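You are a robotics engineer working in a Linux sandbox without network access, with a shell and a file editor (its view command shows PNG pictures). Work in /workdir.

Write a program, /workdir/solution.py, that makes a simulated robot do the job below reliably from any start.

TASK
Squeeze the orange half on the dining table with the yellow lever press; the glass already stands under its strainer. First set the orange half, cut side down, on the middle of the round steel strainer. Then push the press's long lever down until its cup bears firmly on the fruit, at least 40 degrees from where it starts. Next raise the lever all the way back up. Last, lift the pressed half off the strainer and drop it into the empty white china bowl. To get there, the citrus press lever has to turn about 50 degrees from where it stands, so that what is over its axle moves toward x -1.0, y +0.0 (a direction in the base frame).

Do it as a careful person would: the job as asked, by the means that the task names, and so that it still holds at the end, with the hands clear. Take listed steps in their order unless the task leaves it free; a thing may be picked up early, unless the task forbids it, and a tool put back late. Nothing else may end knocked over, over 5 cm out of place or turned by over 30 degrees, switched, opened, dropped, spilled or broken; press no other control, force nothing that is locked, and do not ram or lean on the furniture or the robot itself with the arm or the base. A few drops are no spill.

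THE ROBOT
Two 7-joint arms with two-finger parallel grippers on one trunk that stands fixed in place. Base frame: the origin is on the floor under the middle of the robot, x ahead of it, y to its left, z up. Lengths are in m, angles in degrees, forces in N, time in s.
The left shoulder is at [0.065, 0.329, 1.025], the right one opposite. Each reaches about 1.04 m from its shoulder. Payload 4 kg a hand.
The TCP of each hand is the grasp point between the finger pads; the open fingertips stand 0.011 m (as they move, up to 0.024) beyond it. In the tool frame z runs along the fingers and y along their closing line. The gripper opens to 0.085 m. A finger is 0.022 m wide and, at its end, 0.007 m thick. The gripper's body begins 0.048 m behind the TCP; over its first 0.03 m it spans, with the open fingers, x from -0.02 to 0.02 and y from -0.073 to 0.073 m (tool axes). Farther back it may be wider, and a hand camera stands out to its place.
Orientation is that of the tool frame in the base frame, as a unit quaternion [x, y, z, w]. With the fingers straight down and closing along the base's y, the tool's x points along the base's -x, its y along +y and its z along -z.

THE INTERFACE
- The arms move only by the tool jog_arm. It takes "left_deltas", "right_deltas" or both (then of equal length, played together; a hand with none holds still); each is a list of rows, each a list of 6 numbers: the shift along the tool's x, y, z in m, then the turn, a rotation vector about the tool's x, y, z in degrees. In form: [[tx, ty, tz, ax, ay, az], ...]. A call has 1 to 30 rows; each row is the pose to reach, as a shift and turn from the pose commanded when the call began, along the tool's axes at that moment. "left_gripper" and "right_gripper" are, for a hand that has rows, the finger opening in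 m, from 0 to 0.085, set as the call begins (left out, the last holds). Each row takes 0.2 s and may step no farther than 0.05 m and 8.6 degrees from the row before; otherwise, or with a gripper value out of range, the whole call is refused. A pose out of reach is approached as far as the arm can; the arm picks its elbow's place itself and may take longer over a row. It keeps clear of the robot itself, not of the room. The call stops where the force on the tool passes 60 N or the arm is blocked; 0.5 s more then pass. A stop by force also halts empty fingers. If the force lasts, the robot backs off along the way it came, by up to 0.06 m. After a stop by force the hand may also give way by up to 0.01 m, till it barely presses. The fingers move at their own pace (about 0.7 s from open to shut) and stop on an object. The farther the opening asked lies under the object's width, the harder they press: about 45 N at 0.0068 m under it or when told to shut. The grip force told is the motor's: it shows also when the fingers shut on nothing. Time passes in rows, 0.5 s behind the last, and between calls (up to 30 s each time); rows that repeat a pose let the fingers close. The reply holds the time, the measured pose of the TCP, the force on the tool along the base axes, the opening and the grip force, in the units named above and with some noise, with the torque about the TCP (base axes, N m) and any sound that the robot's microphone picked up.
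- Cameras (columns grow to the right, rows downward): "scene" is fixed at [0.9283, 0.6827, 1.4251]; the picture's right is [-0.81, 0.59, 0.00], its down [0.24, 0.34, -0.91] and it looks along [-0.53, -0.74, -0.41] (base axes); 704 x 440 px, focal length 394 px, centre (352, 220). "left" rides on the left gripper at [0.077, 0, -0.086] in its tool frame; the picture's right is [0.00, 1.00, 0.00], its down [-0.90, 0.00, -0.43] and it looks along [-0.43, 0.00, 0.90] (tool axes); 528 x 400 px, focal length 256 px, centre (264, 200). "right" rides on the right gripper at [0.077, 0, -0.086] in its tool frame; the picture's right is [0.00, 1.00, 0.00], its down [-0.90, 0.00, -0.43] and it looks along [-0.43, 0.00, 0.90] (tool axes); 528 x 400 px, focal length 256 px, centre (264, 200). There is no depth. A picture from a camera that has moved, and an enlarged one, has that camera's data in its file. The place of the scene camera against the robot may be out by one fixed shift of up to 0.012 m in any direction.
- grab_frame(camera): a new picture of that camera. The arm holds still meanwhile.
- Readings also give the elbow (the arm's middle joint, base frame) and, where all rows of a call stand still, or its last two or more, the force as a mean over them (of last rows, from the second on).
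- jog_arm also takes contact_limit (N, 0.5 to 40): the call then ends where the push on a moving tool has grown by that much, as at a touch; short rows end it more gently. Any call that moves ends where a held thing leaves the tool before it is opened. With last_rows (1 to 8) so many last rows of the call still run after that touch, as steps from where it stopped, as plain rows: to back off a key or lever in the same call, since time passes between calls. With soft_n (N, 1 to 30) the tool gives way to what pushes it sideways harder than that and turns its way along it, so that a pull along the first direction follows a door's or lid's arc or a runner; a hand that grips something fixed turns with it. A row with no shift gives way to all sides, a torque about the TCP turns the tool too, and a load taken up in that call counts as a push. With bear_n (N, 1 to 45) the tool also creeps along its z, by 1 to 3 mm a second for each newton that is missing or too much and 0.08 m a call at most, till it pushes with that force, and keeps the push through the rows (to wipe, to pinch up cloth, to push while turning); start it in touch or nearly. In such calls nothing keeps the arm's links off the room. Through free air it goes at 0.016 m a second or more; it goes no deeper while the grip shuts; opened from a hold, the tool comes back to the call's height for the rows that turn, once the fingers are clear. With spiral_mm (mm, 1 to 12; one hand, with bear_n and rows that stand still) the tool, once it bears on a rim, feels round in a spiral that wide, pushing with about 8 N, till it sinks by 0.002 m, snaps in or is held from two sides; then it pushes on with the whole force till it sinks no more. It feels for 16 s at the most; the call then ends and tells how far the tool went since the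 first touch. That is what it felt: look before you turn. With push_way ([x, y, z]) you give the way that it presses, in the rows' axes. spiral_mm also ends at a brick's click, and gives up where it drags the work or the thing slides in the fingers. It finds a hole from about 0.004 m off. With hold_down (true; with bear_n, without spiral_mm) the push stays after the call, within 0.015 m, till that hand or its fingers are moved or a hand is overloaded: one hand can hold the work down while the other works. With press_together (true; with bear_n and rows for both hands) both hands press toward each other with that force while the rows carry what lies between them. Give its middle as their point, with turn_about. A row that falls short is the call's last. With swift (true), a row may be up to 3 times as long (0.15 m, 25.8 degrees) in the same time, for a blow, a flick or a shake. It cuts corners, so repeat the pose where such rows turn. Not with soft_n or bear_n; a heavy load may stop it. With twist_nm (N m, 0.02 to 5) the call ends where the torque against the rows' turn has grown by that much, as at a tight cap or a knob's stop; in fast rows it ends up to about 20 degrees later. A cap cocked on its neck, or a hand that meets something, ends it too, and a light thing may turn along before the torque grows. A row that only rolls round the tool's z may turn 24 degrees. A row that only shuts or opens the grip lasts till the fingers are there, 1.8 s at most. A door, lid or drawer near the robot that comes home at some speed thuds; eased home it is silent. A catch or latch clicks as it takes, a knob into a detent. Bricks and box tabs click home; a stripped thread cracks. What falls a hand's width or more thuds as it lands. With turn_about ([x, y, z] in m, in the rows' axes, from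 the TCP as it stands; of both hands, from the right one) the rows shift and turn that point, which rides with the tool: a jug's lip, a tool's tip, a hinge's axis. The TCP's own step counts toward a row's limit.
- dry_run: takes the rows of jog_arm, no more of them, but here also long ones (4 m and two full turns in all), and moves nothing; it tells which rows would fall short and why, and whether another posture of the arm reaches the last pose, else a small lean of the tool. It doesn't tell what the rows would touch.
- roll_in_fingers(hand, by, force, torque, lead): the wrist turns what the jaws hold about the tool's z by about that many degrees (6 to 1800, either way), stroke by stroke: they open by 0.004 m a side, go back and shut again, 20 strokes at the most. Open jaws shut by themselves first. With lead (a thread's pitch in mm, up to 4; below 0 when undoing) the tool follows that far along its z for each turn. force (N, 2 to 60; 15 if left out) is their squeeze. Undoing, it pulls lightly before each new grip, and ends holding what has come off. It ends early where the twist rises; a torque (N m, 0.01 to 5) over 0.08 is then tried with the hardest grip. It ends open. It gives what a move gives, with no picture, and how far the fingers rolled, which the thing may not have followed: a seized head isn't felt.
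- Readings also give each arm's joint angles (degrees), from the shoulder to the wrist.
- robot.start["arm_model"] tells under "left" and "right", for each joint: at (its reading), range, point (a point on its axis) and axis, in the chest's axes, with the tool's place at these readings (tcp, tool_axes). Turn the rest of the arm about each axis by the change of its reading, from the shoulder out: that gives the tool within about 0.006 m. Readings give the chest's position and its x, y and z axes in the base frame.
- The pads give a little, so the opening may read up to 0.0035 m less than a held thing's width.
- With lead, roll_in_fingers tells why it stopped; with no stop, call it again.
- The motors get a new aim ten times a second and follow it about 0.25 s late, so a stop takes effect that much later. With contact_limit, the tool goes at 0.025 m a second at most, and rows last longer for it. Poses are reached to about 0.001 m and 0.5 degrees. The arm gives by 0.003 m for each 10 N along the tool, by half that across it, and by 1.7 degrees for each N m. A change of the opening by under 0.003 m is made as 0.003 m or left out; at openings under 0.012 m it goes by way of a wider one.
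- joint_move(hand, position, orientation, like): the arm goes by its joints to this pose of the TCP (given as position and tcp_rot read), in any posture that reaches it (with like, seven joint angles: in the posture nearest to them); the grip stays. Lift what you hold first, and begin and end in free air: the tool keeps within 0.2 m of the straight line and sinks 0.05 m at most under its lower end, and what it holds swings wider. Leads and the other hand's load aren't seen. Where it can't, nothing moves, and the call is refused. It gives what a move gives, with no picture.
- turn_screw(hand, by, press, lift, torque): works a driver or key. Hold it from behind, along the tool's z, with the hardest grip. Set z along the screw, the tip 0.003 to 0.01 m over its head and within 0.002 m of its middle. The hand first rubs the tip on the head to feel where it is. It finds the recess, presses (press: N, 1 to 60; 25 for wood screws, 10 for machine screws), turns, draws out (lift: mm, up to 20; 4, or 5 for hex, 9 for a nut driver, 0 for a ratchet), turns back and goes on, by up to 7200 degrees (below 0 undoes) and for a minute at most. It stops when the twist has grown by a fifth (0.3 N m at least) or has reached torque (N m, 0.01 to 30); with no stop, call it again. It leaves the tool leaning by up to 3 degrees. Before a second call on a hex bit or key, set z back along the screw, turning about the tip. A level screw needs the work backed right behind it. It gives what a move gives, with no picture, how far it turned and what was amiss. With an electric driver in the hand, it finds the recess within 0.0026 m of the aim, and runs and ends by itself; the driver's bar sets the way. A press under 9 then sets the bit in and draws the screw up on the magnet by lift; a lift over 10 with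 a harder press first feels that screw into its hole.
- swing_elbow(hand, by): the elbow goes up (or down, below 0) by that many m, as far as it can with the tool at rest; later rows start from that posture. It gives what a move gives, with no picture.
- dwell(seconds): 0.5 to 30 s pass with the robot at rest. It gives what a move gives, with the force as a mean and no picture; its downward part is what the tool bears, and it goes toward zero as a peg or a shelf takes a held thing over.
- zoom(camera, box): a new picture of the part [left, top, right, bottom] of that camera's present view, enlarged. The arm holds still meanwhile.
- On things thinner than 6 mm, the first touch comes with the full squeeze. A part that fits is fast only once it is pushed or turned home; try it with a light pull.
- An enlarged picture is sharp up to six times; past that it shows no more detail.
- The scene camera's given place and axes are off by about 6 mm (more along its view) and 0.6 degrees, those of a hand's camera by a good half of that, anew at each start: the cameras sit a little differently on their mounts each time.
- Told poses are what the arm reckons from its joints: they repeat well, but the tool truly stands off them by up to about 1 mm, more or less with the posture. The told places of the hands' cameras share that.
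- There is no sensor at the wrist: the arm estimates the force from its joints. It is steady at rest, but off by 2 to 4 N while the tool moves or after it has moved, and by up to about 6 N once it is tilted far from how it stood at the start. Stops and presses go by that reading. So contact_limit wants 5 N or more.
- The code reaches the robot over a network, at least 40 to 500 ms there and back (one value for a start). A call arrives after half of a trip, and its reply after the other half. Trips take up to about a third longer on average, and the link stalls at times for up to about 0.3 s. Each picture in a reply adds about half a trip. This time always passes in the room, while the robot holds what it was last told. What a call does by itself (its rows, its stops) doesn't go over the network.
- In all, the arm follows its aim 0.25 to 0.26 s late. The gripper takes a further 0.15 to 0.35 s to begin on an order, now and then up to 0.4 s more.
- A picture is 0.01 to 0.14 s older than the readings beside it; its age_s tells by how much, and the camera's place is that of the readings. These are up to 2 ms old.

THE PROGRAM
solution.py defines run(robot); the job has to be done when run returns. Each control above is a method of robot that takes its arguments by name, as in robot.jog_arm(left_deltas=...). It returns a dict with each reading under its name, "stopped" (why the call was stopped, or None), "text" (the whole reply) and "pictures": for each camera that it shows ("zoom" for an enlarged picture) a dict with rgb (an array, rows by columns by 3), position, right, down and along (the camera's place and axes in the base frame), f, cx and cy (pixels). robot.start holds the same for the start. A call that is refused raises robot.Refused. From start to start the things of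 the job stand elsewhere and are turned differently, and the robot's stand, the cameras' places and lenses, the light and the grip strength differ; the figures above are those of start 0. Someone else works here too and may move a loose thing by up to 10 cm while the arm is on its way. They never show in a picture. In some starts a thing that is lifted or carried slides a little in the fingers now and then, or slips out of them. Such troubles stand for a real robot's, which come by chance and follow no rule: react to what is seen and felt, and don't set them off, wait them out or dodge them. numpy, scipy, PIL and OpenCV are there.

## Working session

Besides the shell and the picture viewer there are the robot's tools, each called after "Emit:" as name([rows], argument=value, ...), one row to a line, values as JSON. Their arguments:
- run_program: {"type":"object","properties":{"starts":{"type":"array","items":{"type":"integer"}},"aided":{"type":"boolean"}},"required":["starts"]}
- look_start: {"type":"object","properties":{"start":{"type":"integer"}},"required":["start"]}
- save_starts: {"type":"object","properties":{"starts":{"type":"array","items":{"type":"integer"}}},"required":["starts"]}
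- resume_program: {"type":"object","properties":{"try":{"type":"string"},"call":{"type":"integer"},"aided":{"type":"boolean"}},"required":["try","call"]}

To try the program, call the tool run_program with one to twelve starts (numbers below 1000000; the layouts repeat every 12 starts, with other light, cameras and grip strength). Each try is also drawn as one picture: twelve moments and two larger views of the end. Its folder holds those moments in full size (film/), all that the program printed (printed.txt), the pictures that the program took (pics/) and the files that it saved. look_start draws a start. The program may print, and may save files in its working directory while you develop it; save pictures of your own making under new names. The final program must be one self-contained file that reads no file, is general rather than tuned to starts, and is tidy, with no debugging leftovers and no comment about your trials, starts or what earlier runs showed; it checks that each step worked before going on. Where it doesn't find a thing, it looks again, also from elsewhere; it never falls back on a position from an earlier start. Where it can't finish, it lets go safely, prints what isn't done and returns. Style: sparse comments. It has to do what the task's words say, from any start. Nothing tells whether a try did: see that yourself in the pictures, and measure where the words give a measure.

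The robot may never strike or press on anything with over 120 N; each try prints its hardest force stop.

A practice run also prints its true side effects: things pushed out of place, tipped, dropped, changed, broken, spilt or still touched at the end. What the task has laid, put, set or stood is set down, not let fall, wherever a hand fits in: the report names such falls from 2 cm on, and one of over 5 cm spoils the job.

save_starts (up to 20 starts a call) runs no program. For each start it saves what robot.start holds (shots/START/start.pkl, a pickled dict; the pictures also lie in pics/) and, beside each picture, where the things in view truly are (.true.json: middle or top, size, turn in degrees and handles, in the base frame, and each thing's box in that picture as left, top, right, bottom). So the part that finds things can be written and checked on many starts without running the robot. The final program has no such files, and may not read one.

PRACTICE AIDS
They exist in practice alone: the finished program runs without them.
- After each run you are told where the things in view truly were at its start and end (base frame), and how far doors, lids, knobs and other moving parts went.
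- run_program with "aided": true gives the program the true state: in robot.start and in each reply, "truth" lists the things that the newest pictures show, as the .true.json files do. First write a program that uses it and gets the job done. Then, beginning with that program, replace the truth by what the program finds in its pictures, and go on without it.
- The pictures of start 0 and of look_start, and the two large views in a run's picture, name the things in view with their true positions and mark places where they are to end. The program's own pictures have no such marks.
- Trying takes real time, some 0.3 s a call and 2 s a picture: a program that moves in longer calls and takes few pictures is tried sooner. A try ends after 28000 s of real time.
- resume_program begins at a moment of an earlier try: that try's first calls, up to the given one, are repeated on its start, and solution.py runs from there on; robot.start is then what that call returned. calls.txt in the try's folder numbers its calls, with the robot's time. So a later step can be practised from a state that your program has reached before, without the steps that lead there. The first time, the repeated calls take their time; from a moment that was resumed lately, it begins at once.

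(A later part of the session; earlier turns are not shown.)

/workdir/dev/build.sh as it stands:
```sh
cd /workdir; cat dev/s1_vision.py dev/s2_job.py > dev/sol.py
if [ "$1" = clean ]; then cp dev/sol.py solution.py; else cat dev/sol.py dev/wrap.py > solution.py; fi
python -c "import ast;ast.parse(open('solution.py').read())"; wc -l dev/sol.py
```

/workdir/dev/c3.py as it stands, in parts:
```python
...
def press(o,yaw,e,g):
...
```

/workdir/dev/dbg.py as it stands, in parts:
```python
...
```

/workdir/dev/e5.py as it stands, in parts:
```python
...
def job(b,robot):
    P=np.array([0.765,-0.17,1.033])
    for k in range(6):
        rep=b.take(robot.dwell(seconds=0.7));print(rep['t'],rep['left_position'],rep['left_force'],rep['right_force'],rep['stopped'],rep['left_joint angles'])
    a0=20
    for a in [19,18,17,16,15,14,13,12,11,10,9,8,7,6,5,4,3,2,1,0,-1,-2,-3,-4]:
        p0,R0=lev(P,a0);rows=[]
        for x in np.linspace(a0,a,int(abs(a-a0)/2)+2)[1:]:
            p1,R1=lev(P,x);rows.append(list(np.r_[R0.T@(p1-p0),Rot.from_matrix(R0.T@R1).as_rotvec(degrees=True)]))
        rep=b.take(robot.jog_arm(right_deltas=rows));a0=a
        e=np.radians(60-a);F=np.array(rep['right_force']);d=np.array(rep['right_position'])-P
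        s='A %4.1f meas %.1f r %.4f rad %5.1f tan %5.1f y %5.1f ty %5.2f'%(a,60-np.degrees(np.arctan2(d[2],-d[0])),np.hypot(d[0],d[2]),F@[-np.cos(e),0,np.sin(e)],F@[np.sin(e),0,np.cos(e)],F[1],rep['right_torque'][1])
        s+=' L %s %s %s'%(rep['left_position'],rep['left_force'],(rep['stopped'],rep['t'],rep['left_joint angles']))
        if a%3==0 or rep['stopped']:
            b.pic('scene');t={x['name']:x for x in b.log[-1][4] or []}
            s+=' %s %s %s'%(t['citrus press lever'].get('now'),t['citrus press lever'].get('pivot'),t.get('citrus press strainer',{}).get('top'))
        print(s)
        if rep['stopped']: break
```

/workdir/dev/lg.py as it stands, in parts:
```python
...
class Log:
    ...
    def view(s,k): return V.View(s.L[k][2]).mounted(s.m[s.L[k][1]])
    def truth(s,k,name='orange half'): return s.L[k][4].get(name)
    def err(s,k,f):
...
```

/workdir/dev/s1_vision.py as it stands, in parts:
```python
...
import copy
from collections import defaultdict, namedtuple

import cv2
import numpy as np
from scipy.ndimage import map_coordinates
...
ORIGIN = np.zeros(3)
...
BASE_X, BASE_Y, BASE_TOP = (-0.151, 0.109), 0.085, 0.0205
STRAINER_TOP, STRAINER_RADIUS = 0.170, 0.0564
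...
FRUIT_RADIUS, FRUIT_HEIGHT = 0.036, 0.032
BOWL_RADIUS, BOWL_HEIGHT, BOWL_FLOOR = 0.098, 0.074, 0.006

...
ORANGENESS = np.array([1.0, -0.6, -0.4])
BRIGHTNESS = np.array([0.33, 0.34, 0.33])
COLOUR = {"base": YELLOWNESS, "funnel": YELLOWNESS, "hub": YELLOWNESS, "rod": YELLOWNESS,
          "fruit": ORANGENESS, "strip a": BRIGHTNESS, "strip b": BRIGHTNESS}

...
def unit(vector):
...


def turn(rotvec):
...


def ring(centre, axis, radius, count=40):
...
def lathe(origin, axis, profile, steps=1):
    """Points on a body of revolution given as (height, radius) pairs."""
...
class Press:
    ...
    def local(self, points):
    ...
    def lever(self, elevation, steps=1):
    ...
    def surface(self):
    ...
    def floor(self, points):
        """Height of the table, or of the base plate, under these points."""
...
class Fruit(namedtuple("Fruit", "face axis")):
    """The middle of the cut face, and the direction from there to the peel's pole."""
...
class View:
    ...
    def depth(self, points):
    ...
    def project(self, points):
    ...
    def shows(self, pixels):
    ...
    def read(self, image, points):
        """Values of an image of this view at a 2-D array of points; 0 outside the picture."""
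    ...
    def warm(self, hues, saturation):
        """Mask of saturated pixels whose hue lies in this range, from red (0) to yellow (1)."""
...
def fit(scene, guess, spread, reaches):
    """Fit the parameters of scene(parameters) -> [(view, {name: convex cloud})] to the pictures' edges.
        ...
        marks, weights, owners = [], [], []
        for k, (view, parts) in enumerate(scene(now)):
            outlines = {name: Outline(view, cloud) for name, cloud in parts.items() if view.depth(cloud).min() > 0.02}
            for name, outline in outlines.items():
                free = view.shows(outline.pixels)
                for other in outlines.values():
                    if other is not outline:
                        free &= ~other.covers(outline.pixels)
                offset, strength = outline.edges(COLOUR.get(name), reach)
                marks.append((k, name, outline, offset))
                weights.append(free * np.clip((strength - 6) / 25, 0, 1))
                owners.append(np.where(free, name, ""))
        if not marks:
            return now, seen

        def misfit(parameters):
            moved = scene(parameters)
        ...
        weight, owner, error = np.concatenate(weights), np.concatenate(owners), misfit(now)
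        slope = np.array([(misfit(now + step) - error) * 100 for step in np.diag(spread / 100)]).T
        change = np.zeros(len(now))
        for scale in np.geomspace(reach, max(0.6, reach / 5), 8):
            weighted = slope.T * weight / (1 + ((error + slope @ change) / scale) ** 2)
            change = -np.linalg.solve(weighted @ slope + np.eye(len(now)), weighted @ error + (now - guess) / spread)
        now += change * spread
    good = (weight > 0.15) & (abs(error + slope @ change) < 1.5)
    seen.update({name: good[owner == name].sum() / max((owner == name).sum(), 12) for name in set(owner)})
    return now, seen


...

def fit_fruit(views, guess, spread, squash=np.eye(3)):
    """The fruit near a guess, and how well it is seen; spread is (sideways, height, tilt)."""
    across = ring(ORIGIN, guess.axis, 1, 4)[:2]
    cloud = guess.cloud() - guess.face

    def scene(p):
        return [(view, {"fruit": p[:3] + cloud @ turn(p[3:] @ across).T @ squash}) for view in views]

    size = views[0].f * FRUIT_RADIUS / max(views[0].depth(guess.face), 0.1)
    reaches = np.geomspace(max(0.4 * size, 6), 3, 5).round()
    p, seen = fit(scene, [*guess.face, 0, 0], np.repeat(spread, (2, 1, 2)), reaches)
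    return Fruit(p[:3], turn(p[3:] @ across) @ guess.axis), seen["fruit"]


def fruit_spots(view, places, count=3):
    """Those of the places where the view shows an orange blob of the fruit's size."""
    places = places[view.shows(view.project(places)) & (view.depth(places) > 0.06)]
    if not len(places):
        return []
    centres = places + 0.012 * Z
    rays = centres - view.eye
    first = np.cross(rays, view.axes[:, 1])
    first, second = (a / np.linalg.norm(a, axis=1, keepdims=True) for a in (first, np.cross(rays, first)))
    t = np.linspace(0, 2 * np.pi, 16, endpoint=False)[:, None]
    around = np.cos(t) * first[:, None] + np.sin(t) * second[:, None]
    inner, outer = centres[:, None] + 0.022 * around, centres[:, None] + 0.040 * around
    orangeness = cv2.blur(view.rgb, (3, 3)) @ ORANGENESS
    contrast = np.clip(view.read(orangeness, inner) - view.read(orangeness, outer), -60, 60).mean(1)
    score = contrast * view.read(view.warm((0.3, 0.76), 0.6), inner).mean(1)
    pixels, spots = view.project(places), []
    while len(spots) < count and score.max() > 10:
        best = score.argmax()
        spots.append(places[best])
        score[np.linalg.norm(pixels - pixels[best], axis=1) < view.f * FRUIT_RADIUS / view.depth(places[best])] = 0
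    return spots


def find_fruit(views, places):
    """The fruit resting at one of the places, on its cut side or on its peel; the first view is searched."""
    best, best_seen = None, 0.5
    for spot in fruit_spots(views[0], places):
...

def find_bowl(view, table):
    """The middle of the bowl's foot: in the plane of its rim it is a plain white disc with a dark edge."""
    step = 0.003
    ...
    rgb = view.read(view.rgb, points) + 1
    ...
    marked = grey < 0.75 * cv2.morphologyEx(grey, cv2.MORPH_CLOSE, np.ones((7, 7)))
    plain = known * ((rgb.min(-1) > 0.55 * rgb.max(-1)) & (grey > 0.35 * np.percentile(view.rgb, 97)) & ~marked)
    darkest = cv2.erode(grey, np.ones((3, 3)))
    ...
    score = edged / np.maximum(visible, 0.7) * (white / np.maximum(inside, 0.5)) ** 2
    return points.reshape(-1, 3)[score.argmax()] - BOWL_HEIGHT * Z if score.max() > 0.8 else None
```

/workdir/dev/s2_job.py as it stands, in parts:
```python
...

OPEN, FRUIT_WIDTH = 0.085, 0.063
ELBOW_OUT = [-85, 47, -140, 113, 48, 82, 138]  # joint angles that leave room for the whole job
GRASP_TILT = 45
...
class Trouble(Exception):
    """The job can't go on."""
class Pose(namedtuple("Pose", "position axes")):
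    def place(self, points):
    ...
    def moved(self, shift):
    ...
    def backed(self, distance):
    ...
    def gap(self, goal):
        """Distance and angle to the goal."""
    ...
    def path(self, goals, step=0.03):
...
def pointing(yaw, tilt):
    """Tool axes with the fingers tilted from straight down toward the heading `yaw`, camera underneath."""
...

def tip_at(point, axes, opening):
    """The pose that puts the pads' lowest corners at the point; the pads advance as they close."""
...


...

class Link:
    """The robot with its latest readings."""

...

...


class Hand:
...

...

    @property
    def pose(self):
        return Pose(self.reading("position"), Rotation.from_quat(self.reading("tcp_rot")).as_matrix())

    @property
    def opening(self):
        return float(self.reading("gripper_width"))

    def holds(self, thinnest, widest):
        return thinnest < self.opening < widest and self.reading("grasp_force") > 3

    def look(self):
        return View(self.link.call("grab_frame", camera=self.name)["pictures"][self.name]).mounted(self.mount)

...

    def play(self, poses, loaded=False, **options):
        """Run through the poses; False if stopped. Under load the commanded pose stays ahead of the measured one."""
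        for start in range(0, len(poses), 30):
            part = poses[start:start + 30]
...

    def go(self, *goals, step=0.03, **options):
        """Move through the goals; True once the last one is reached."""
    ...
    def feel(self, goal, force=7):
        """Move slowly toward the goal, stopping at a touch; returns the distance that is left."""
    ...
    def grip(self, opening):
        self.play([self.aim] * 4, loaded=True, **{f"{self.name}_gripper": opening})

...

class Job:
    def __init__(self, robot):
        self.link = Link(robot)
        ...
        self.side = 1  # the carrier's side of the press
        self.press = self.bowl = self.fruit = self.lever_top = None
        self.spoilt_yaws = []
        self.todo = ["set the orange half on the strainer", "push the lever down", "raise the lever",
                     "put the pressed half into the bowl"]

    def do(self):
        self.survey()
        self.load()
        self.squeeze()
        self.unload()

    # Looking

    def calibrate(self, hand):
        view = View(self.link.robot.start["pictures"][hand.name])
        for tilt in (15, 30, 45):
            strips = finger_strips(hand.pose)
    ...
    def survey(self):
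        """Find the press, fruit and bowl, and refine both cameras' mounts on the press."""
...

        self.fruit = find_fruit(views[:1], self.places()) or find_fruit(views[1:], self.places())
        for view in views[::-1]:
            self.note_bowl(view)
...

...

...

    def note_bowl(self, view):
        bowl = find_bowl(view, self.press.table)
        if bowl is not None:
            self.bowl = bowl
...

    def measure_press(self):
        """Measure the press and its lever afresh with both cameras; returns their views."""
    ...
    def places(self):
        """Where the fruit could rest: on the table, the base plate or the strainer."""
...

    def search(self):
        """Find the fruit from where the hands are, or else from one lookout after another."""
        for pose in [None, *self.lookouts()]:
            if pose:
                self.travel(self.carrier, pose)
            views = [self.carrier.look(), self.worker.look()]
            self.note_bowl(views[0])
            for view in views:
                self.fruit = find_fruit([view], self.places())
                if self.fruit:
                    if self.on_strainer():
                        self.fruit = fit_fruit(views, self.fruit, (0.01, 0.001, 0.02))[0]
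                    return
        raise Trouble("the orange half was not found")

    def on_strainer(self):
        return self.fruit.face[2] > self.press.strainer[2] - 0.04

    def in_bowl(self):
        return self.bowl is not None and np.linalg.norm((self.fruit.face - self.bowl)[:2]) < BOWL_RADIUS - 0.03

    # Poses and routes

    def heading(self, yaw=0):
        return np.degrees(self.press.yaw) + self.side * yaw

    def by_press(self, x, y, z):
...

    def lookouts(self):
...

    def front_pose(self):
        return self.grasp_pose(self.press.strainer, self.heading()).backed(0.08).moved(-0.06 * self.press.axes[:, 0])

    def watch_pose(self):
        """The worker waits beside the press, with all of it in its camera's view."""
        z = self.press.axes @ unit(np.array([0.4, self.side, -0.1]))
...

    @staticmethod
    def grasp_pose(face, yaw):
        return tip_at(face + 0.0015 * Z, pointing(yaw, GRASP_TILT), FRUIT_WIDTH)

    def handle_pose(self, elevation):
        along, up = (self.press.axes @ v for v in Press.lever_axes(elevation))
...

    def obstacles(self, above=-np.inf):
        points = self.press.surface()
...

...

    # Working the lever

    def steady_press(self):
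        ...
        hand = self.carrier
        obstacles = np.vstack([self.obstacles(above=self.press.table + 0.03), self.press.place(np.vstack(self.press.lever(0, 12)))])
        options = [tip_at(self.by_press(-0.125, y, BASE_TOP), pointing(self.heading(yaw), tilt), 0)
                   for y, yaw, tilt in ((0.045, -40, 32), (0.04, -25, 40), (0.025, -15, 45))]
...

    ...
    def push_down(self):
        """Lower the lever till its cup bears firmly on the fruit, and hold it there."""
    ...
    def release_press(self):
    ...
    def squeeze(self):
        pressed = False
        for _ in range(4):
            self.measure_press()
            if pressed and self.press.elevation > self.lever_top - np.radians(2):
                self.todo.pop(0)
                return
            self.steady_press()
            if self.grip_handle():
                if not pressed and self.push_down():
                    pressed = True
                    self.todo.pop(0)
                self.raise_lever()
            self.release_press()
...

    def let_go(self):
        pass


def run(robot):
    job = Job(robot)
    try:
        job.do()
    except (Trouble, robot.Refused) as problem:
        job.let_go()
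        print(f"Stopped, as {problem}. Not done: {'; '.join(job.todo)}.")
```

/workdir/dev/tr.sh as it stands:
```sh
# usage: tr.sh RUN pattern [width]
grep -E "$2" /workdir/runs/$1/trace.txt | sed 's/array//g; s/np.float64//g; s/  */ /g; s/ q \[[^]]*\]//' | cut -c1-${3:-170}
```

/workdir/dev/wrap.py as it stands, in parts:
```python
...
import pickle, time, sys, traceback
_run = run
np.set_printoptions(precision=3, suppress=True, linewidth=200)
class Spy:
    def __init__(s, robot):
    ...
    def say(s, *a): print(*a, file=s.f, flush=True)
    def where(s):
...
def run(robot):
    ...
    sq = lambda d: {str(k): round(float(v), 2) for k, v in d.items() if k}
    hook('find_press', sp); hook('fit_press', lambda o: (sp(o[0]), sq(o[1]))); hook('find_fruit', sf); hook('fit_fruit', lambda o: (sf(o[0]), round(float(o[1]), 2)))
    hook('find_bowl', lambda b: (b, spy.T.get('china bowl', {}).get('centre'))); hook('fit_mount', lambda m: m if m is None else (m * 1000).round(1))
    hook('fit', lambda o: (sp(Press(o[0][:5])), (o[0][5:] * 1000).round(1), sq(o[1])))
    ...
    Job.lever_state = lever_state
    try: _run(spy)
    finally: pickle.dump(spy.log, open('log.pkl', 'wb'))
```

View /workdir/v/a.png

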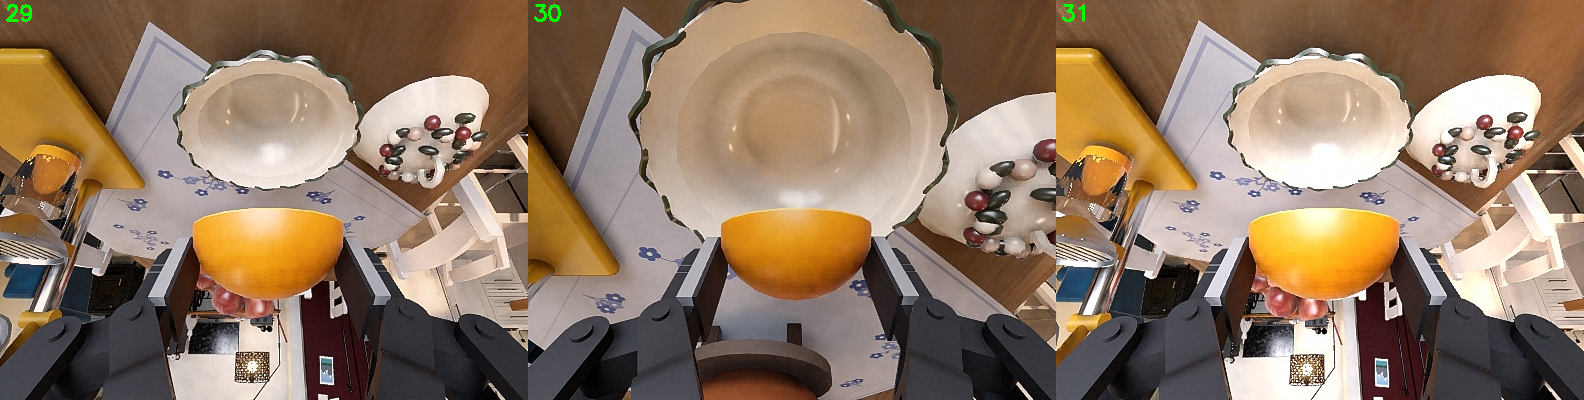

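```bash
cd /workdir; cp dev/s1_vision.py dev/s1_old.py; cp dev/s2_job.py dev/s2_old.py; python - <<'E'
p='dev/s1_vision.py'; s=open(p).read()
s=s.replace('''BOWL_RADIUS, BOWL_HEIGHT, BOWL_FLOOR = 0.098, 0.074, 0.006''','''BOWL_RADIUS, BOWL_HEIGHT = 0.098, 0.074''')
s=s.replace('''          "fruit": ORANGENESS, "strip a": BRIGHTNESS, "strip b": BRIGHTNESS}''','''          "fruit": ORANGENESS, "strip": BRIGHTNESS}''')
s=s.replace("COLOUR.get(name)","COLOUR.get(name.split()[0])")
s=s.replace('''    seen.update({name: good[owner == name].sum() / max((owner == name).sum(), 12) for name in set(owner)})
''','''    for _, name, _, _ in marks:
        seen[name] = good[owner == name].sum() / max((owner == name).sum(), 12)
''')
s=s.replace('''    @property
    def tilt(self):
        return np.degrees(np.arccos(np.clip(self.axis[2], -1, 1)))
''','''    @property
    def tilt(self):
        return np.degrees(np.arccos(np.clip(self.axis[2], -1, 1)))

    @property
    def foot(self):
        return self.cloud()[:, 2].min()

    def resting_on(self, spot):
        face = self.face + (spot[2] - self.foot) * Z
        return Fruit(np.append((spot - 0.012 * self.axis)[:2], face[2]), self.axis)
''')
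a=s.index('def fit_fruit('); b=s.index('def find_bowl(')
s=s[:a]+'''def fit_fruit(views, guess, spread, squash=np.eye(3)):
    """The fruit near a guess, and how well each view shows it; spread is (sideways, height, tilt)."""
    across = ring(ORIGIN, guess.axis, 1, 4)[:2]
    cloud = guess.cloud() - guess.face

    def scene(p):
        fruit, slack = p[:3] + cloud @ turn(p[3:5] @ across).T @ squash, p[5:].reshape(-1, 2)
        return [(view, {f"fruit {k}": fruit + view.axes[:, :2] @ slack[k]}) for k, view in enumerate(views)]

    size = views[0].f * FRUIT_RADIUS / max(np.linalg.norm(guess.face - views[0].eye), 0.1)
    reaches = np.geomspace(max(0.4 * size, 6), 3, 5).round()
    spread = np.repeat([*spread, 0.0004], (2, 1, 2, 2 * len(views)))
    p, seen = fit(scene, np.pad(guess.face, (0, len(spread) - 3)), spread, reaches)
    return Fruit(p[:3], turn(p[3:5] @ across) @ guess.axis), [seen[f"fruit {k}"] for k in range(len(views))]


def blob_scores(view, places):
    """How much the view shows an orange blob of the fruit's size at each place."""
    centres = places + 0.015 * Z
    rays = centres - view.eye
    first = np.cross(rays, view.axes[:, 1])
    first, second = (a / np.linalg.norm(a, axis=1, keepdims=True) for a in (first, np.cross(rays, first)))
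    t = np.linspace(0, 2 * np.pi, 16, endpoint=False)[:, None]
    around = np.cos(t) * first[:, None] + np.sin(t) * second[:, None]
    inner, outer = centres[:, None] + 0.022 * around, centres[:, None] + 0.040 * around
    orangeness = cv2.blur(view.rgb, (3, 3)) @ ORANGENESS
    contrast = np.clip(view.read(orangeness, inner) - view.read(orangeness, outer), -60, 60)
    contrast *= view.shows(view.project(outer)) & (view.depth(outer) > 0.06)
    return np.maximum(contrast.mean(1), 0) * view.read(view.warm((0.3, 0.76), 0.6), inner).mean(1)


def find_fruit(views, places):
    """The fruit resting at one of the places. Two views have to agree, unless one shows it lying flat."""
    scores, spots = sum(np.sqrt(blob_scores(view, places)) for view in views), []
    while len(spots) < 4 and scores.max() > 3:
        spots.append(places[scores.argmax()])
        scores[np.linalg.norm(places - spots[-1], axis=1) < 0.05] = 0
    best, best_score, levels = None, 0.6, np.unique(places[:, 2])
    leaning = [unit(lean + up * Z) for up in (1, -1, 0) for lean in ring(ORIGIN, Z, 0.55, 6)]
    for axis in [Z, *leaning]:
        flat = axis is Z
        for spot in spots:
            fruit, seen = fit_fruit(views, Fruit(spot, axis).resting_on(spot), FLAT if flat else ASKEW)
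            second, first = sorted([0, *seen])[-2:]
            score = max((first + second) / 2 + 0.05 * flat, (first - 0.25) * flat)
            if score > best_score and abs(fruit.foot - levels).min() < 0.007:
                best, best_score = fruit, score
        if flat and best_score > 0.9:
            break
    return best


'''+s[b:]
s=s.replace('''def find_bowl(view, table):''','''def find_bowl(view, table, whiteness=0.55):''').replace("rgb.min(-1) > 0.55 * rgb.max(-1)","rgb.min(-1) > whiteness * rgb.max(-1)")
s=s.replace('''BOWL_RADIUS, BOWL_HEIGHT = 0.098, 0.074
''','''BOWL_RADIUS, BOWL_HEIGHT = 0.098, 0.074

# How far a fit may take the fruit from its guess: sideways, in height and in tilt.
FLAT, ASKEW, HELD = (0.02, 0.002, 0.02), (0.02, 0.008, 0.3), (0.008, 0.008, 0.3)
''')
open(p,'w').write(s)

p='dev/s2_job.py'; s=open(p).read()
s=s.replace('''OPEN, FRUIT_WIDTH = 0.085, 0.063
''','''OPEN, ASTRIDE, PINCH = 0.085, 0.081, 0.045  # finger openings
FRUIT_WIDTH = 0.063  # in the fingers
''')
a=s.index('def tip_at('); b=s.index('class Link:')
s=s[:a]+'''def finger_reach(opening):
    """How far the fingertips stand beyond the TCP; they advance as they close."""
    return np.sqrt(0.0571 ** 2 - (opening / 2 - 0.0049) ** 2) - 0.032


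def tip_at(point, axes, opening):
    """The pose that puts the pads' corners on the camera's side at the point."""
    return Pose(point - axes @ [0.011, 0, finger_reach(opening)], axes)


def pinch_pose(face, axes, floor):
    """The pose that pinches the fruit across its rim, with the fingertips just clear of the floor."""
    pose = Pose(face - (finger_reach(FRUIT_WIDTH) - 0.011) * axes[:, 2], axes)
    lowest = tip_at(face * [1, 1, 0] + (floor + 0.0015) * Z, axes, FRUIT_WIDTH).position[2]
    return pose.moved(max(0, lowest - pose.position[2]) * Z)


def clearance(poses, opening, obstacles, laden=False):
    """Least distance from the hand, taken as a set of balls, to the obstacles' points."""
    balls = [(0, 0, z, 0.047) for z in np.arange(-0.1, -0.32, -0.05)] + [(0, 0, 0.01, FRUIT_RADIUS)] * laden
    for side in (-1, 1):
        balls += [(x, side * (opening / 2 + 0.0035), finger_reach(opening) - 0.005, 0.006) for x in (-0.006, 0.006)]
        balls += [(0, side * (opening / 2 + 0.004), -0.004, 0.011), (0, side * (opening / 2 + 0.008), -0.024, 0.015),
                  (0, side * 0.052, -0.06, 0.022), (0.077, side * 0.022, -0.086, 0.016)]
    balls = np.array(balls)
    return (obstacles.query([pose.place(balls[:, :3]) for pose in poses])[0] - balls[:, 3]).min()


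'''+s[b:]
s=s.replace('''        self.press = self.bowl = self.fruit = self.lever_top = None
        self.spoilt_yaws = []
        self.todo = ["set the orange half on the strainer", "push the lever down", "raise the lever",
                     "put the pressed half into the bowl"]

    def do(self):
        self.survey()
        self.load()
        self.squeeze()
        self.unload()
''','''        self.press = self.bowl = self.fruit = self.lever_top = None
        self.held_axis = None  # the carried fruit's axis in the tool's frame
        self.failed_grasps = []
        self.steps_done = 0

    def do(self):
        self.survey()
        for _ in range(2):
            self.load()
            self.squeeze()
            self.search()
            if self.centred(0.015):
                return self.unload()
            self.steps_done = 0
        raise Trouble("the orange half was not under the cup")
''')
s=s.replace('''class Job:
''','''STEPS = ("set the orange half on the strainer", "push the lever down", "raise the lever",
         "put the pressed half into the bowl")


class Job:
''')
s=s.replace('''        self.fruit = find_fruit(views[:1], self.places()) or find_fruit(views[1:], self.places())
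''','''        self.fruit = find_fruit(views, self.places())
''')
s=s.replace('''    def note_bowl(self, view):
        bowl = find_bowl(view, self.press.table)
''','''    def note_bowl(self, view):
        bowl = find_bowl(view, self.press.table)
''')
a=s.index('    def search(self):'); b=s.index('    # Poses and routes')
s=s[:a]+'''    def search(self):
        """Find the fruit from where the hands are, or else from one lookout after another."""
        watched, views = self.worker.look(), []
        for pose in [None, *self.lookouts()]:
            if pose and not self.travel(self.carrier, pose):
                continue
            views = [self.carrier.look(), *views[:1]]
            self.note_bowl(views[0])
            self.fruit = find_fruit([*views, watched], self.places())
            if self.fruit:
                return
        raise Trouble("the orange half was not found")

    def on_strainer(self):
        return self.fruit.face[2] > self.press.strainer[2] - 0.04

    def centred(self, within):
        offset = np.linalg.norm(self.press.local(self.fruit.face)[:2])
        return self.on_strainer() and self.fruit.tilt < 20 and offset < within

    def in_bowl(self):
        return self.bowl is not None and np.linalg.norm((self.fruit.face - self.bowl)[:2]) < BOWL_RADIUS - 0.03

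'''+s[b:]
a=s.index('    def front_pose(self):'); b=s.index('    def watch_pose(self):')
s=s[:a]+'''    def front_pose(self):
        pose = pinch_pose(self.press.strainer, pointing(self.heading(), GRASP_TILT), self.press.strainer[2])
        return pose.backed(0.08).moved(-0.06 * self.press.axes[:, 0])

'''+s[b:]
a=s.index('    @staticmethod\n    def grasp_pose'); b=s.index('    def handle_pose')
s=s[:a]+s[b:]
a=s.index('    def obstacles(self'); b=s.index('    # Working the lever')
s=s[:a]+'''    def obstacles(self, above=-np.inf, *more):
        points = [self.press.surface(), *more]
        if self.bowl is not None:
            points.append(lathe(self.bowl, Z, [(0, 0.06), (0.05, 0.085), (BOWL_HEIGHT + 0.004, 0.101)], 4))
        points = np.vstack(points)
        return cKDTree(points[points[:, 2] > above])

    def travel(self, hand, goal):
        """Go to the goal, straight if that is clear, else over or in front of what is in the way."""
        here, obstacles, laden = hand.aim, self.obstacles(), hand is self.carrier and self.carrying()

        def room(poses):
            return clearance(poses, hand.opening, obstacles, laden)

        def to_front(pose):
            return pose.moved(min(0, -0.15 - self.press.local(pose.position)[0]) * self.press.axes[:, 0])

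        high = max(here.position[2], goal.position[2], self.press.table + 0.16)
        lifted = [pose.moved((high - pose.position[2]) * Z) for pose in (here, goal)]
        fronts = [to_front(pose) for pose in lifted]
        routes = [[goal], [*lifted, goal], [lifted[0], *fronts, lifted[1], goal], [*fronts, goal],
                  [here.backed(0.08), *fronts, goal], [here.backed(0.08), *fronts, goal.backed(0.06), goal]]
        enough = min(0.025, room([here, goal]) - 0.002)
        route = max(routes, key=lambda r: min(enough, room(here.path(r, 0.015))))
        if room(here.path(route, 0.015)) < min(0.003, room([here]) - 0.002):
            return False
        return hand.go(*route, step=0.025 if laden else 0.03)

    # Handling the fruit

    def carrying(self):
        return self.carrier.holds(0.05, 0.078)

    def grasp_way(self, axes):
        """A pose to look from, and the grasp on the lying fruit."""
        levels = self.press.table + np.array([0, BASE_TOP, STRAINER_TOP])
        grasp = pinch_pose(self.fruit.face, axes, levels[abs(levels - self.fruit.foot).argmin()])
        return grasp.backed(0.06) if self.on_strainer() else grasp.moved(0.05 * Z), grasp

    def choose_grasp(self):
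        """The best heading and tilt for a grasp that is clear of other things and in reach."""
        obstacles, options = self.obstacles(self.fruit.foot + 0.004), []
        for option in product(range(-90, 76, 15), (GRASP_TILT, 25, 5)):
            yaw, tilt = option
            axes = pointing(self.heading(yaw), tilt)
            near, grasp = self.grasp_way(axes)
            room = clearance(near.path([grasp], 0.015), ASTRIDE, obstacles)
            _, slant, along = self.fruit.axis @ axes
            cost = (abs(yaw) / 300 + (GRASP_TILT - tilt) / 80 + 1.5 * abs(slant) + self.failed_grasps.count(option)
                    + (0.004 / max(room + 0.002, 0.001)) ** 2 + along * (self.fruit.tilt > 90))
            if room > -0.002:
                options.append((cost, option, near, grasp))
        for _, option, near, grasp in sorted(options):
            if self.carrier.reaches(near, grasp, grasp.moved(0.03 * unit(self.carrier.shoulder - grasp.position))):
                return option
        raise Trouble("the orange half is out of reach")

    def pick(self):
        """Take the fruit up; False where it has moved or isn't caught."""
        hand = self.carrier
        yaw, tilt = option = self.choose_grasp()
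        axes = pointing(self.heading(yaw), tilt)
        self.failed_grasps.append(option)
        if not self.travel(hand, self.grasp_way(axes)[0]):
            return False
        views = [hand.look(), self.worker.look()] if self.on_strainer() else [hand.look()]
        fruit, seen = fit_fruit(views, self.fruit, FLAT if self.fruit.tilt < 8 else (0.004, 0.002, 0.05))
        if seen[0] < 0.45 or np.linalg.norm(fruit.face - self.fruit.face) > 0.015:
            self.failed_grasps.pop()
            return False
        self.fruit, self.held_axis = fruit, fruit.axis @ axes
        near, grasp = self.grasp_way(axes)
        hand.go(Pose(0.6 * near.position + 0.4 * grasp.position, axes), opening=ASTRIDE)
        if hand.feel(grasp) < 0.008:
            hand.grip(PINCH)
        if not self.carrying():
            hand.grip(ASTRIDE)
        hand.go(hand.aim.moved(0.006 * Z), near, step=0.012)
        if self.carrying():
            self.failed_grasps = []
        return self.carrying()

    def held_fruit(self, views):
        """Where the fruit sits in the carrier's fingers."""
        tool = self.carrier.pose
        guess = Fruit(tool.place([0.011, 0, finger_reach(FRUIT_WIDTH)]) - 0.0015 * Z, tool.axes @ self.held_axis)
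        dent = max(0, 1 - (self.carrier.opening + 0.003) / (2 * FRUIT_RADIUS))
        fruit, seen = fit_fruit(views, guess, HELD, np.eye(3) - dent * np.outer(tool.axes[:, 1], tool.axes[:, 1]))
        return fruit if max(seen) > 0.4 else guess

    def lower(self, rest, depth):
        """Feel the held fruit down, to `depth` under where it should come to rest at most; True once it is there."""
        for force in (5, 7, 9):
            if self.carrier.feel(rest.moved(-depth * Z), force) < 1.5 * depth or not self.carrying():
                return True
        return self.carrier.pose.gap(rest)[0] < 0.025

    def set_on_strainer(self):
        hand = self.carrier
        if not (self.travel(hand, self.front_pose()) and self.carrying()):
            return
        views = self.measure_press()
        for close in (False, True):
            fruit = self.held_fruit(views)
            rest = hand.pose.moved(self.press.strainer - fruit.face + (fruit.face[2] - fruit.foot) * Z)
            rest = Pose(rest.position, pointing(self.heading(), GRASP_TILT))
            if not (hand.go(rest.moved(0.008 * Z) if close else rest.backed(0.05), step=0.012) and self.carrying()):
                return
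            if not close:
                views = [hand.look(), self.worker.look()]
        if self.lower(rest, 0.005):
            hand.grip(ASTRIDE)
        hand.go(hand.aim.moved(0.002 * Z), rest.backed(0.06), step=0.012)
        self.travel(hand, self.front_pose())

    def set_on_plate(self):
        """Set the held fruit on the front of the base plate, cut side down if the hand can turn that far.

        Otherwise it is left on its peel, leaning so that the next grasp can turn it over.
        """
        hand, spot = self.carrier, self.by_press(-0.09, 0, BASE_TOP)
        upright = [pointing(self.heading(), tilt) for tilt in range(0, GRASP_TILT + 1, 5)]
        inverted = pointing(self.heading(180), -80)
        axes = max([*upright, inverted], key=lambda a: a[2] @ self.held_axis)
        if axes[2] @ self.held_axis < 0.47:
            axes = max(upright, key=lambda a: -(Z + 0.4 * self.press.axes[:, 0]) @ a @ self.held_axis)
        fruit = Fruit(spot, axes @ self.held_axis).resting_on(spot)
        rest = pinch_pose(fruit.face, axes, spot[2])
        over = Pose(self.by_press(-0.12, 0, 0.12), pointing(self.heading(), GRASP_TILT))
        if not self.travel(hand, over):
            return
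        way = [over]
        if axes is inverted:
            rolls = [Pose(over.position, over.axes @ turn(angle * Z)) for angle in (1.6, -1.6)]
            way += [max(rolls, key=lambda roll: hand.reaches(roll, Pose(over.position, axes), rest))]
        way += [Pose(over.position, axes), rest.moved(0.012 * Z)]
        if self.carrying() and hand.go(*way, step=0.02) and self.lower(rest, 0.008):
            hand.grip(OPEN)
            hand.go(hand.aim.moved(0.003 * Z), rest.backed(0.04).moved(0.02 * Z), step=0.012)
            way.pop()
        if hand.aim.gap(over)[1] > 5:
            hand.go(*way[:-1][::-1] if hand.aim.gap(way[-1])[1] > 5 else way[::-1])
        self.travel(hand, self.lookouts()[1])

    def find_bowl_again(self):
        """Look for the bowl around where it was last seen, then from the lookouts."""
        poses = self.lookouts()
        if self.bowl is not None:
            poses.insert(0, Pose(self.bowl - 0.11 * self.press.axes[:, 0] + 0.25 * Z, pointing(self.heading(), 35)))
        for pose in poses:
            self.travel(self.carrier, pose)
            if self.note_bowl(self.carrier.look()):
                return
        raise Trouble("the bowl was not found")

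    def set_in_bowl(self):
        hand = self.carrier
        if self.on_strainer():
            self.travel(hand, self.front_pose())
        for _ in range(3):
            over = Pose(self.bowl + 0.16 * Z, pointing(self.heading(), 12))
            if not (self.carrying() and self.travel(hand, over) and self.carrying()):
                return
            bowl = find_bowl(hand.look(), self.press.table, whiteness=0.35)
            if bowl is not None and np.linalg.norm(bowl - self.bowl) < 0.02:
                break
            self.find_bowl_again()
        else:
            return
        self.bowl = bowl
        if hand.go(Pose(bowl + 0.095 * Z, over.axes), step=0.02) and self.lower(Pose(bowl + 0.036 * Z, over.axes), 0.014):
            hand.grip(OPEN)
        hand.go(Pose(bowl + 0.16 * Z, over.axes), step=0.02)
        self.travel(hand, Pose(bowl - 0.07 * self.press.axes[:, 0] + 0.28 * Z, pointing(self.heading(), 10)))

    def empty_hand(self):
        if self.carrying():
            self.set_on_plate()
        if self.carrying():
            raise Trouble("the orange half can't be set down")
        if self.carrier.opening < ASTRIDE - 0.003:
            self.carrier.grip(OPEN)

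    def load(self):
        if not self.fruit:
            self.search()
        for _ in range(12):
            if self.centred(0.007):
                self.steps_done = 1
                return
            if self.pick() and pointing(0, GRASP_TILT)[2] @ self.held_axis > 0.99:
                self.set_on_strainer()
            self.empty_hand()
            self.search()
        raise Trouble("the orange half would not stay on the strainer's middle")

    def unload(self):
        for _ in range(12):
            if self.in_bowl():
                self.steps_done = 4
                return
            if self.bowl is None:
                self.find_bowl_again()
            if self.pick():
                self.set_in_bowl()
            self.empty_hand()
            self.search()
        raise Trouble("the pressed half could not be brought to the bowl")

'''+s[b:]
s=s.replace('''        obstacles = np.vstack([self.obstacles(above=self.press.table + 0.03), self.press.place(np.vstack(self.press.lever(0, 12)))])
''','''        obstacles = self.obstacles(self.press.table + 0.03, self.press.place(np.vstack(self.press.lever(0, 12))))
''')
s=s.replace('''    def play(self, poses, loaded=False, **options):
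        """Run through the poses; False if stopped. Under load the commanded pose stays ahead of the measured one."""
''','''    def play(self, poses, loaded=False, opening=None, **options):
        """Run through the poses; False if stopped. Under load the commanded pose stays ahead of the measured one."""
        if opening is not None:
            options[f"{self.name}_gripper"] = opening
''')
s=s.replace('''loaded=True, **{f"{self.name}_gripper": opening})''','''loaded=True, opening=opening)''')
s=s.replace('''        pressed = False
        for _ in range(4):
            self.measure_press()
            if pressed and self.press.elevation > self.lever_top - np.radians(2):
                self.todo.pop(0)
                return
''','''        for _ in range(5):
            self.measure_press()
            if self.steps_done == 2 and self.press.elevation > self.lever_top - np.radians(2):
                self.steps_done = 3
                return
''').replace('''                if not pressed and self.push_down():
                    pressed = True
                    self.todo.pop(0)
''','''                if self.steps_done == 1 and self.push_down():
                    self.steps_done = 2
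''')
s=s.replace('''    def let_go(self):
        pass
''','''    def let_go(self):
        """Set down what is carried and take both hands off the press."""
        if self.press is None:
            return
        if self.carrying():
            self.set_on_plate()
        elif self.carrier.opening < 0.01 or self.worker.opening < 0.05:
            self.release_press()
''')
s=s.replace('''        job.let_go()
        print(f"Stopped, as {problem}. Not done: {'; '.join(job.todo)}.")''','''        with suppress(robot.Refused):
            job.let_go()
        print(f"Stopped: {problem}. Not done: {'; '.join(STEPS[job.steps_done:])}.")''')
open(p,'w').write(s)
p='dev/s1_vision.py'; s=open(p).read()
s=s.replace('''from collections import defaultdict, namedtuple
''','''from collections import defaultdict, namedtuple
from contextlib import suppress
from itertools import product
''')
open(p,'w').write(s)

p='dev/wrap.py'; s=open(p).read()
s=s.replace("round(float(o[1]), 2)))","np.round(o[1], 2)))")
s=s.replace('''    try: _run(spy)
''','''    rng = np.random.default_rng(int(robot.start['pictures']['scene']['rgb'].sum()) + SEED)
    def scramble(name, count):
        fn = getattr(Job, name); left = [count]
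        def wrapped(self):
            if left[0] <= 0 or pointing(0, 45)[2] @ self.held_axis < 0.99: return fn(self)
            left[0] -= 1; h = self.carrier
            if self.on_strainer(): self.travel(h, self.front_pose())
            for _ in range(100):
                p = self.by_press(rng.uniform(-0.16, -0.08), rng.uniform(-0.05, 0.22), rng.uniform(0.09, 0.2))
                mode = rng.choice(MODES); base = Pose(p, pointing(self.heading(rng.uniform(-30, 10)), 45 if mode == 0 else rng.uniform(45, 75)))
                roll = 0 if mode == 0 else rng.uniform(1.2, 3.1)
                for sg in (1, -1):
                    way = [base] + [Pose(p, base.axes @ turn(sg * roll * k * Z)) for k in (0.5, 1)]
                    if clearance(base.path(way), 0.085, self.obstacles(), True) > 0.02 and h.reaches(*way): break
                else: continue
                break
            self.travel(h, base); h.go(*way); spy.say('SCRAMBLE', mode, p); h.grip(OPEN); h.go(*way[::-1])
            self.travel(h, Pose(p * [1, 1, 0] + 1.02 * Z, pointing(0, 45)))
        setattr(Job, name, wrapped)
    scramble('set_on_strainer', DROPS[0]); scramble('set_in_bowl', DROPS[1])
    try: _run(spy)
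''').replace("_run = run\n","_run = run\nDROPS, MODES, SEED = (0, 0), (0, 1, 1), 0\n")
open(p,'w').write(s)
E
sh dev/build.sh; cat > dev/t5.py <<'E'
from lg import *
import time
for r in ['012_start%d'%n for n in (0,2,3,4,6,7,8,9,10,11,13)]+['014_start13']:
    G=Log(r); c=0; out=[]
    t=time.time(); f=V.find_fruit([G.view(3),G.view(4)],G.places()); out.append((G.err(4,f),round(time.time()-t,1)))
    for k,e in enumerate(G.L):
        if e[0].startswith('search') and e[1]=='left' and G.truth(k)['centre'][2]>0.95 and c<1:
            c+=1; t=time.time(); f=V.find_fruit([G.view(k),G.view(k+1)],G.places()); out.append((G.err(k,f),round(time.time()-t,1)))
    k=len(G.L)-2; t=time.time(); f=V.find_fruit([G.view(k),G.view(k+1)],G.places()); out.append((G.err(k,f),round(time.time()-t,1)))
    print(r,*out)
G=Log('014_start13')
for ks in ((25,26),(27,25,26),(28,27,26),(29,28,26),(31,26),(32,26),(32,31,26)): print(ks,G.err(ks[0],V.find_fruit([G.view(k) for k in ks],G.places())))
G=Log('012_start13')
for ks in ((41,42),(43,41,42),(44,45)): print(ks,G.err(ks[0],V.find_fruit([G.view(k) for k in ks],G.places())))
G=Log('014_start9'); print(V.find_bowl(G.view(30),0.79,0.35))
E
cd dev; python t5.py
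```

```text
1058 dev/sol.py
012_start0 (([-0.0, -0.2, 0.7], 0, 0), 0.6) (([-2.5, 2.2, -0.4], 7, 0), 0.7) (([5.2, 0.3, -0.8], 4, 0), 0.9)
012_start2 (([0.7, -0.1, -0.7], 0, 0), 0.2) (([1.1, -0.2, -0.3], 1, 0), 0.7) (None, 0.7)
012_start3 (([-0.1, 0.9, -0.6], 0, 0), 0.2) (([1.0, 1.5, 2.1], 1, 0), 0.7) (None, 0.7)
012_start4 (([-0.6, 0.6, 0.4], 0, 0), 0.2) (([0.1, 0.0, 0.3], 1, 0), 0.7) (None, 0.7)
012_start6 (([-1.8, 0.0, 0.7], 0, 0), 0.2) (([-2.0, 0.8, -0.6], 0, 0), 0.7) (None, 0.6)
012_start7 (([-0.9, 0.5, 0.7], 1, 0), 0.6) (([-0.9, 0.5, -0.3], 0, 0), 0.7) (None, 0.7)
012_start8 (([-0.0, -0.7, 0.1], 0, 0), 0.2) (([1.2, -0.3, -0.9], 1, 0), 0.7) (None, 0.6)
012_start9 (([-0.2, -0.0, 0.6], 0, 0), 0.1) (([-0.0, -0.8, 0.7], 1, 0), 0.7) (([2.2, -0.1, -1.9], 0, 0), 0.7)
012_start10 (([0.5, 0.3, 0.5], 0, 0), 0.2) (([0.5, 0.2, 0.3], 1, 0), 0.7) (None, 0.8)
012_start11 (([-3.2, 2.3, -0.3], 1, 0), 0.1) (([-4.4, 2.2, -1.2], 6, 0), 0.7) (([1.1, 0.2, -6.1], 0, 0), 0.6)
012_start13 (([1.1, 0.1, -0.6], 0, 0), 0.1) (([0.2, 0.1, 0.2], 1, 0), 0.7) (None, 0.8)
014_start13 (([0.8, 0.0, -0.5], 0, 0), 0.1) (([0.3, 0.6, 0.1], 1, 0), 0.1) (([2.1, 0.7, -4.3], 0, 0), 0.6)
(25, 26) ([0.1, 0.2, -1.3], 21, 17)
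(27, 25, 26) ([-0.2, 0.3, -0.9], 20, 17)
(28, 27, 26) ([-0.1, 0.7, -1.2], 19, 17)
(29, 28, 26) ([-0.3, -0.3, -0.1], 18, 17)
(31, 26) ([-0.1, 0.7, -1.3], 20, 17)
(32, 26) ([0.2, 0.8, -1.5], 20, 17)
(32, 31, 26) ([0.1, 0.7, -1.3], 19, 17)
(41, 42) ([0.5, 1.2, 0.0], 1, 0)
(43, 41, 42) ([0.4, 1.1, 0.0], 1, 0)
(44, 45) None
None
```

```bash
cd /workdir; python - <<'E'
p='dev/s1_vision.py'; s=open(p).read()
s=s.replace('''            score = max((first + second) / 2 + 0.05 * flat, (first - 0.25) * flat)
            if score > best_score and abs(fruit.foot - levels).min() < 0.007:
''','''            score = max((first + second) / 2 + 0.08, 0.53 + first / 10) if flat else (first + second) / 2
            if score > best_score and (flat or fruit.tilt > 10) and abs(fruit.foot - levels).min() < 0.007:
''').replace("if flat and best_score > 0.9:","if flat and best_score > 0.85:")
open(p,'w').write(s)
E
sh dev/build.sh; cat > dev/t8.py <<'E'
from lg import *
import inspect,glob
src=inspect.getsource(V.find_bowl); src=src[:src.rindex('    return')]+'    return points,score,edged,visible,white,inside\n'
exec(src,V.__dict__)
for r in sorted(glob.glob('/workdir/runs/01[24]_*')):
    G=Log(r.split('/')[-1])
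    ks=[k for k,e in enumerate(G.L) if e[0].startswith('set_in_bowl') and e[3]['left_position'][2]<0.97][:1]
    for k in ks:
        out=[]
        for w in (0.55,0.3):
            P,S,E,Vi,W,I=V.find_bowl(G.view(k),G.press.table,w); b=np.array(G.truth(k,'china bowl')['centre'])
            d=np.linalg.norm((P-b)[...,:2],axis=-1); i=np.unravel_index(np.where(d<0.015,S,-1).argmax(),S.shape)
            out.append(np.round([S[i],E[i],Vi[i],W[i],I[i],S[d>0.03].max()],2))
        print(r[-11:],k,*out)
E
cd dev; python t8.py
```

```text
1058 dev/sol.py
012_start11 84 [0.95 0.69 0.69 0.79 0.8  0.5 ] [0.98 0.69 0.69 0.8  0.8  0.51]
/012_start2 36 [0.81 0.58 0.58 0.78 0.8  0.36] [0.83 0.58 0.58 0.8  0.8  0.36]
/012_start3 56 [0.9  0.65 0.67 0.78 0.79 0.46] [0.92 0.65 0.67 0.79 0.79 0.47]
/012_start4 56 [0.92 0.67 0.67 0.8  0.82 0.52] [0.95 0.67 0.67 0.82 0.82 0.53]
/012_start6 66 [0.76 0.59 0.62 0.73 0.77 0.45] [0.8  0.59 0.62 0.75 0.77 0.47]
/012_start8 86 [0.97 0.68 0.69 0.76 0.76 0.47] [0.97 0.68 0.69 0.76 0.76 0.48]
/012_start9 56 [0.7  0.62 0.67 0.73 0.82 0.44] [0.77 0.62 0.67 0.77 0.82 0.49]
014_start11 26 [0.92 0.69 0.69 0.81 0.84 0.51] [0.96 0.69 0.69 0.83 0.84 0.51]
014_start13 46 [0.92 0.65 0.67 0.74 0.75 0.45] [0.94 0.65 0.67 0.75 0.75 0.45]
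/014_start2 26 [0.8  0.58 0.58 0.78 0.8  0.36] [0.83 0.58 0.58 0.8  0.8  0.36]
/014_start5 26 [0.82 0.6  0.67 0.74 0.76 0.46] [0.86 0.6  0.67 0.76 0.76 0.48]
/014_start7 26 [0.9  0.64 0.67 0.77 0.78 0.42] [0.92 0.64 0.67 0.78 0.78 0.43]
/014_start9 30 [0.76 0.64 0.67 0.75 0.82 0.5 ] [0.81 0.64 0.67 0.78 0.82 0.54]
```

```bash
cd /workdir; sed -i 's/def find_bowl(view, table, whiteness=0.55):/def find_bowl(view, table, least=0.8):/; s/rgb.min(-1) > whiteness \* rgb.max(-1)/rgb.min(-1) > 0.55 * rgb.max(-1)/; s/if score.max() > 0.8 else None/if score.max() > least else None/' dev/s1_vision.py; sed -i 's/whiteness=0.35/least=0.55/' dev/s2_job.py; sed -i 's/^DROPS, MODES, SEED = .*/DROPS, MODES, SEED = (2, 1), (0, 1, 1), 0/' dev/wrap.py; sh dev/build.sh
cat > dev/sum.sh <<'E'
# compact story of a run
sh /workdir/dev/tr.sh $1 "SCRAMBLE|find_fruit|close_on|w 0.0[56].* pick|pick<.* w 0.0[56]|left the tool|force on the tool passed|dry" 400 | awk '/find_fruit/{sub(/ find_fruit /,"  see "); gsub(/[()]/,""); gsub(/.err.,/,"e"); print; next} /SCRAMBLE/{print; next} /dry/{d++; next} /left the tool/{print $1,$2,$4,"LOST"; next} {if ($4!=last || $1>n+2) print $1,$2,$4,$6,$7,$8,"w",$14; last=$4; n=$1}' | cut -c1-110
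E
```

```text
1058 dev/sol.py
```

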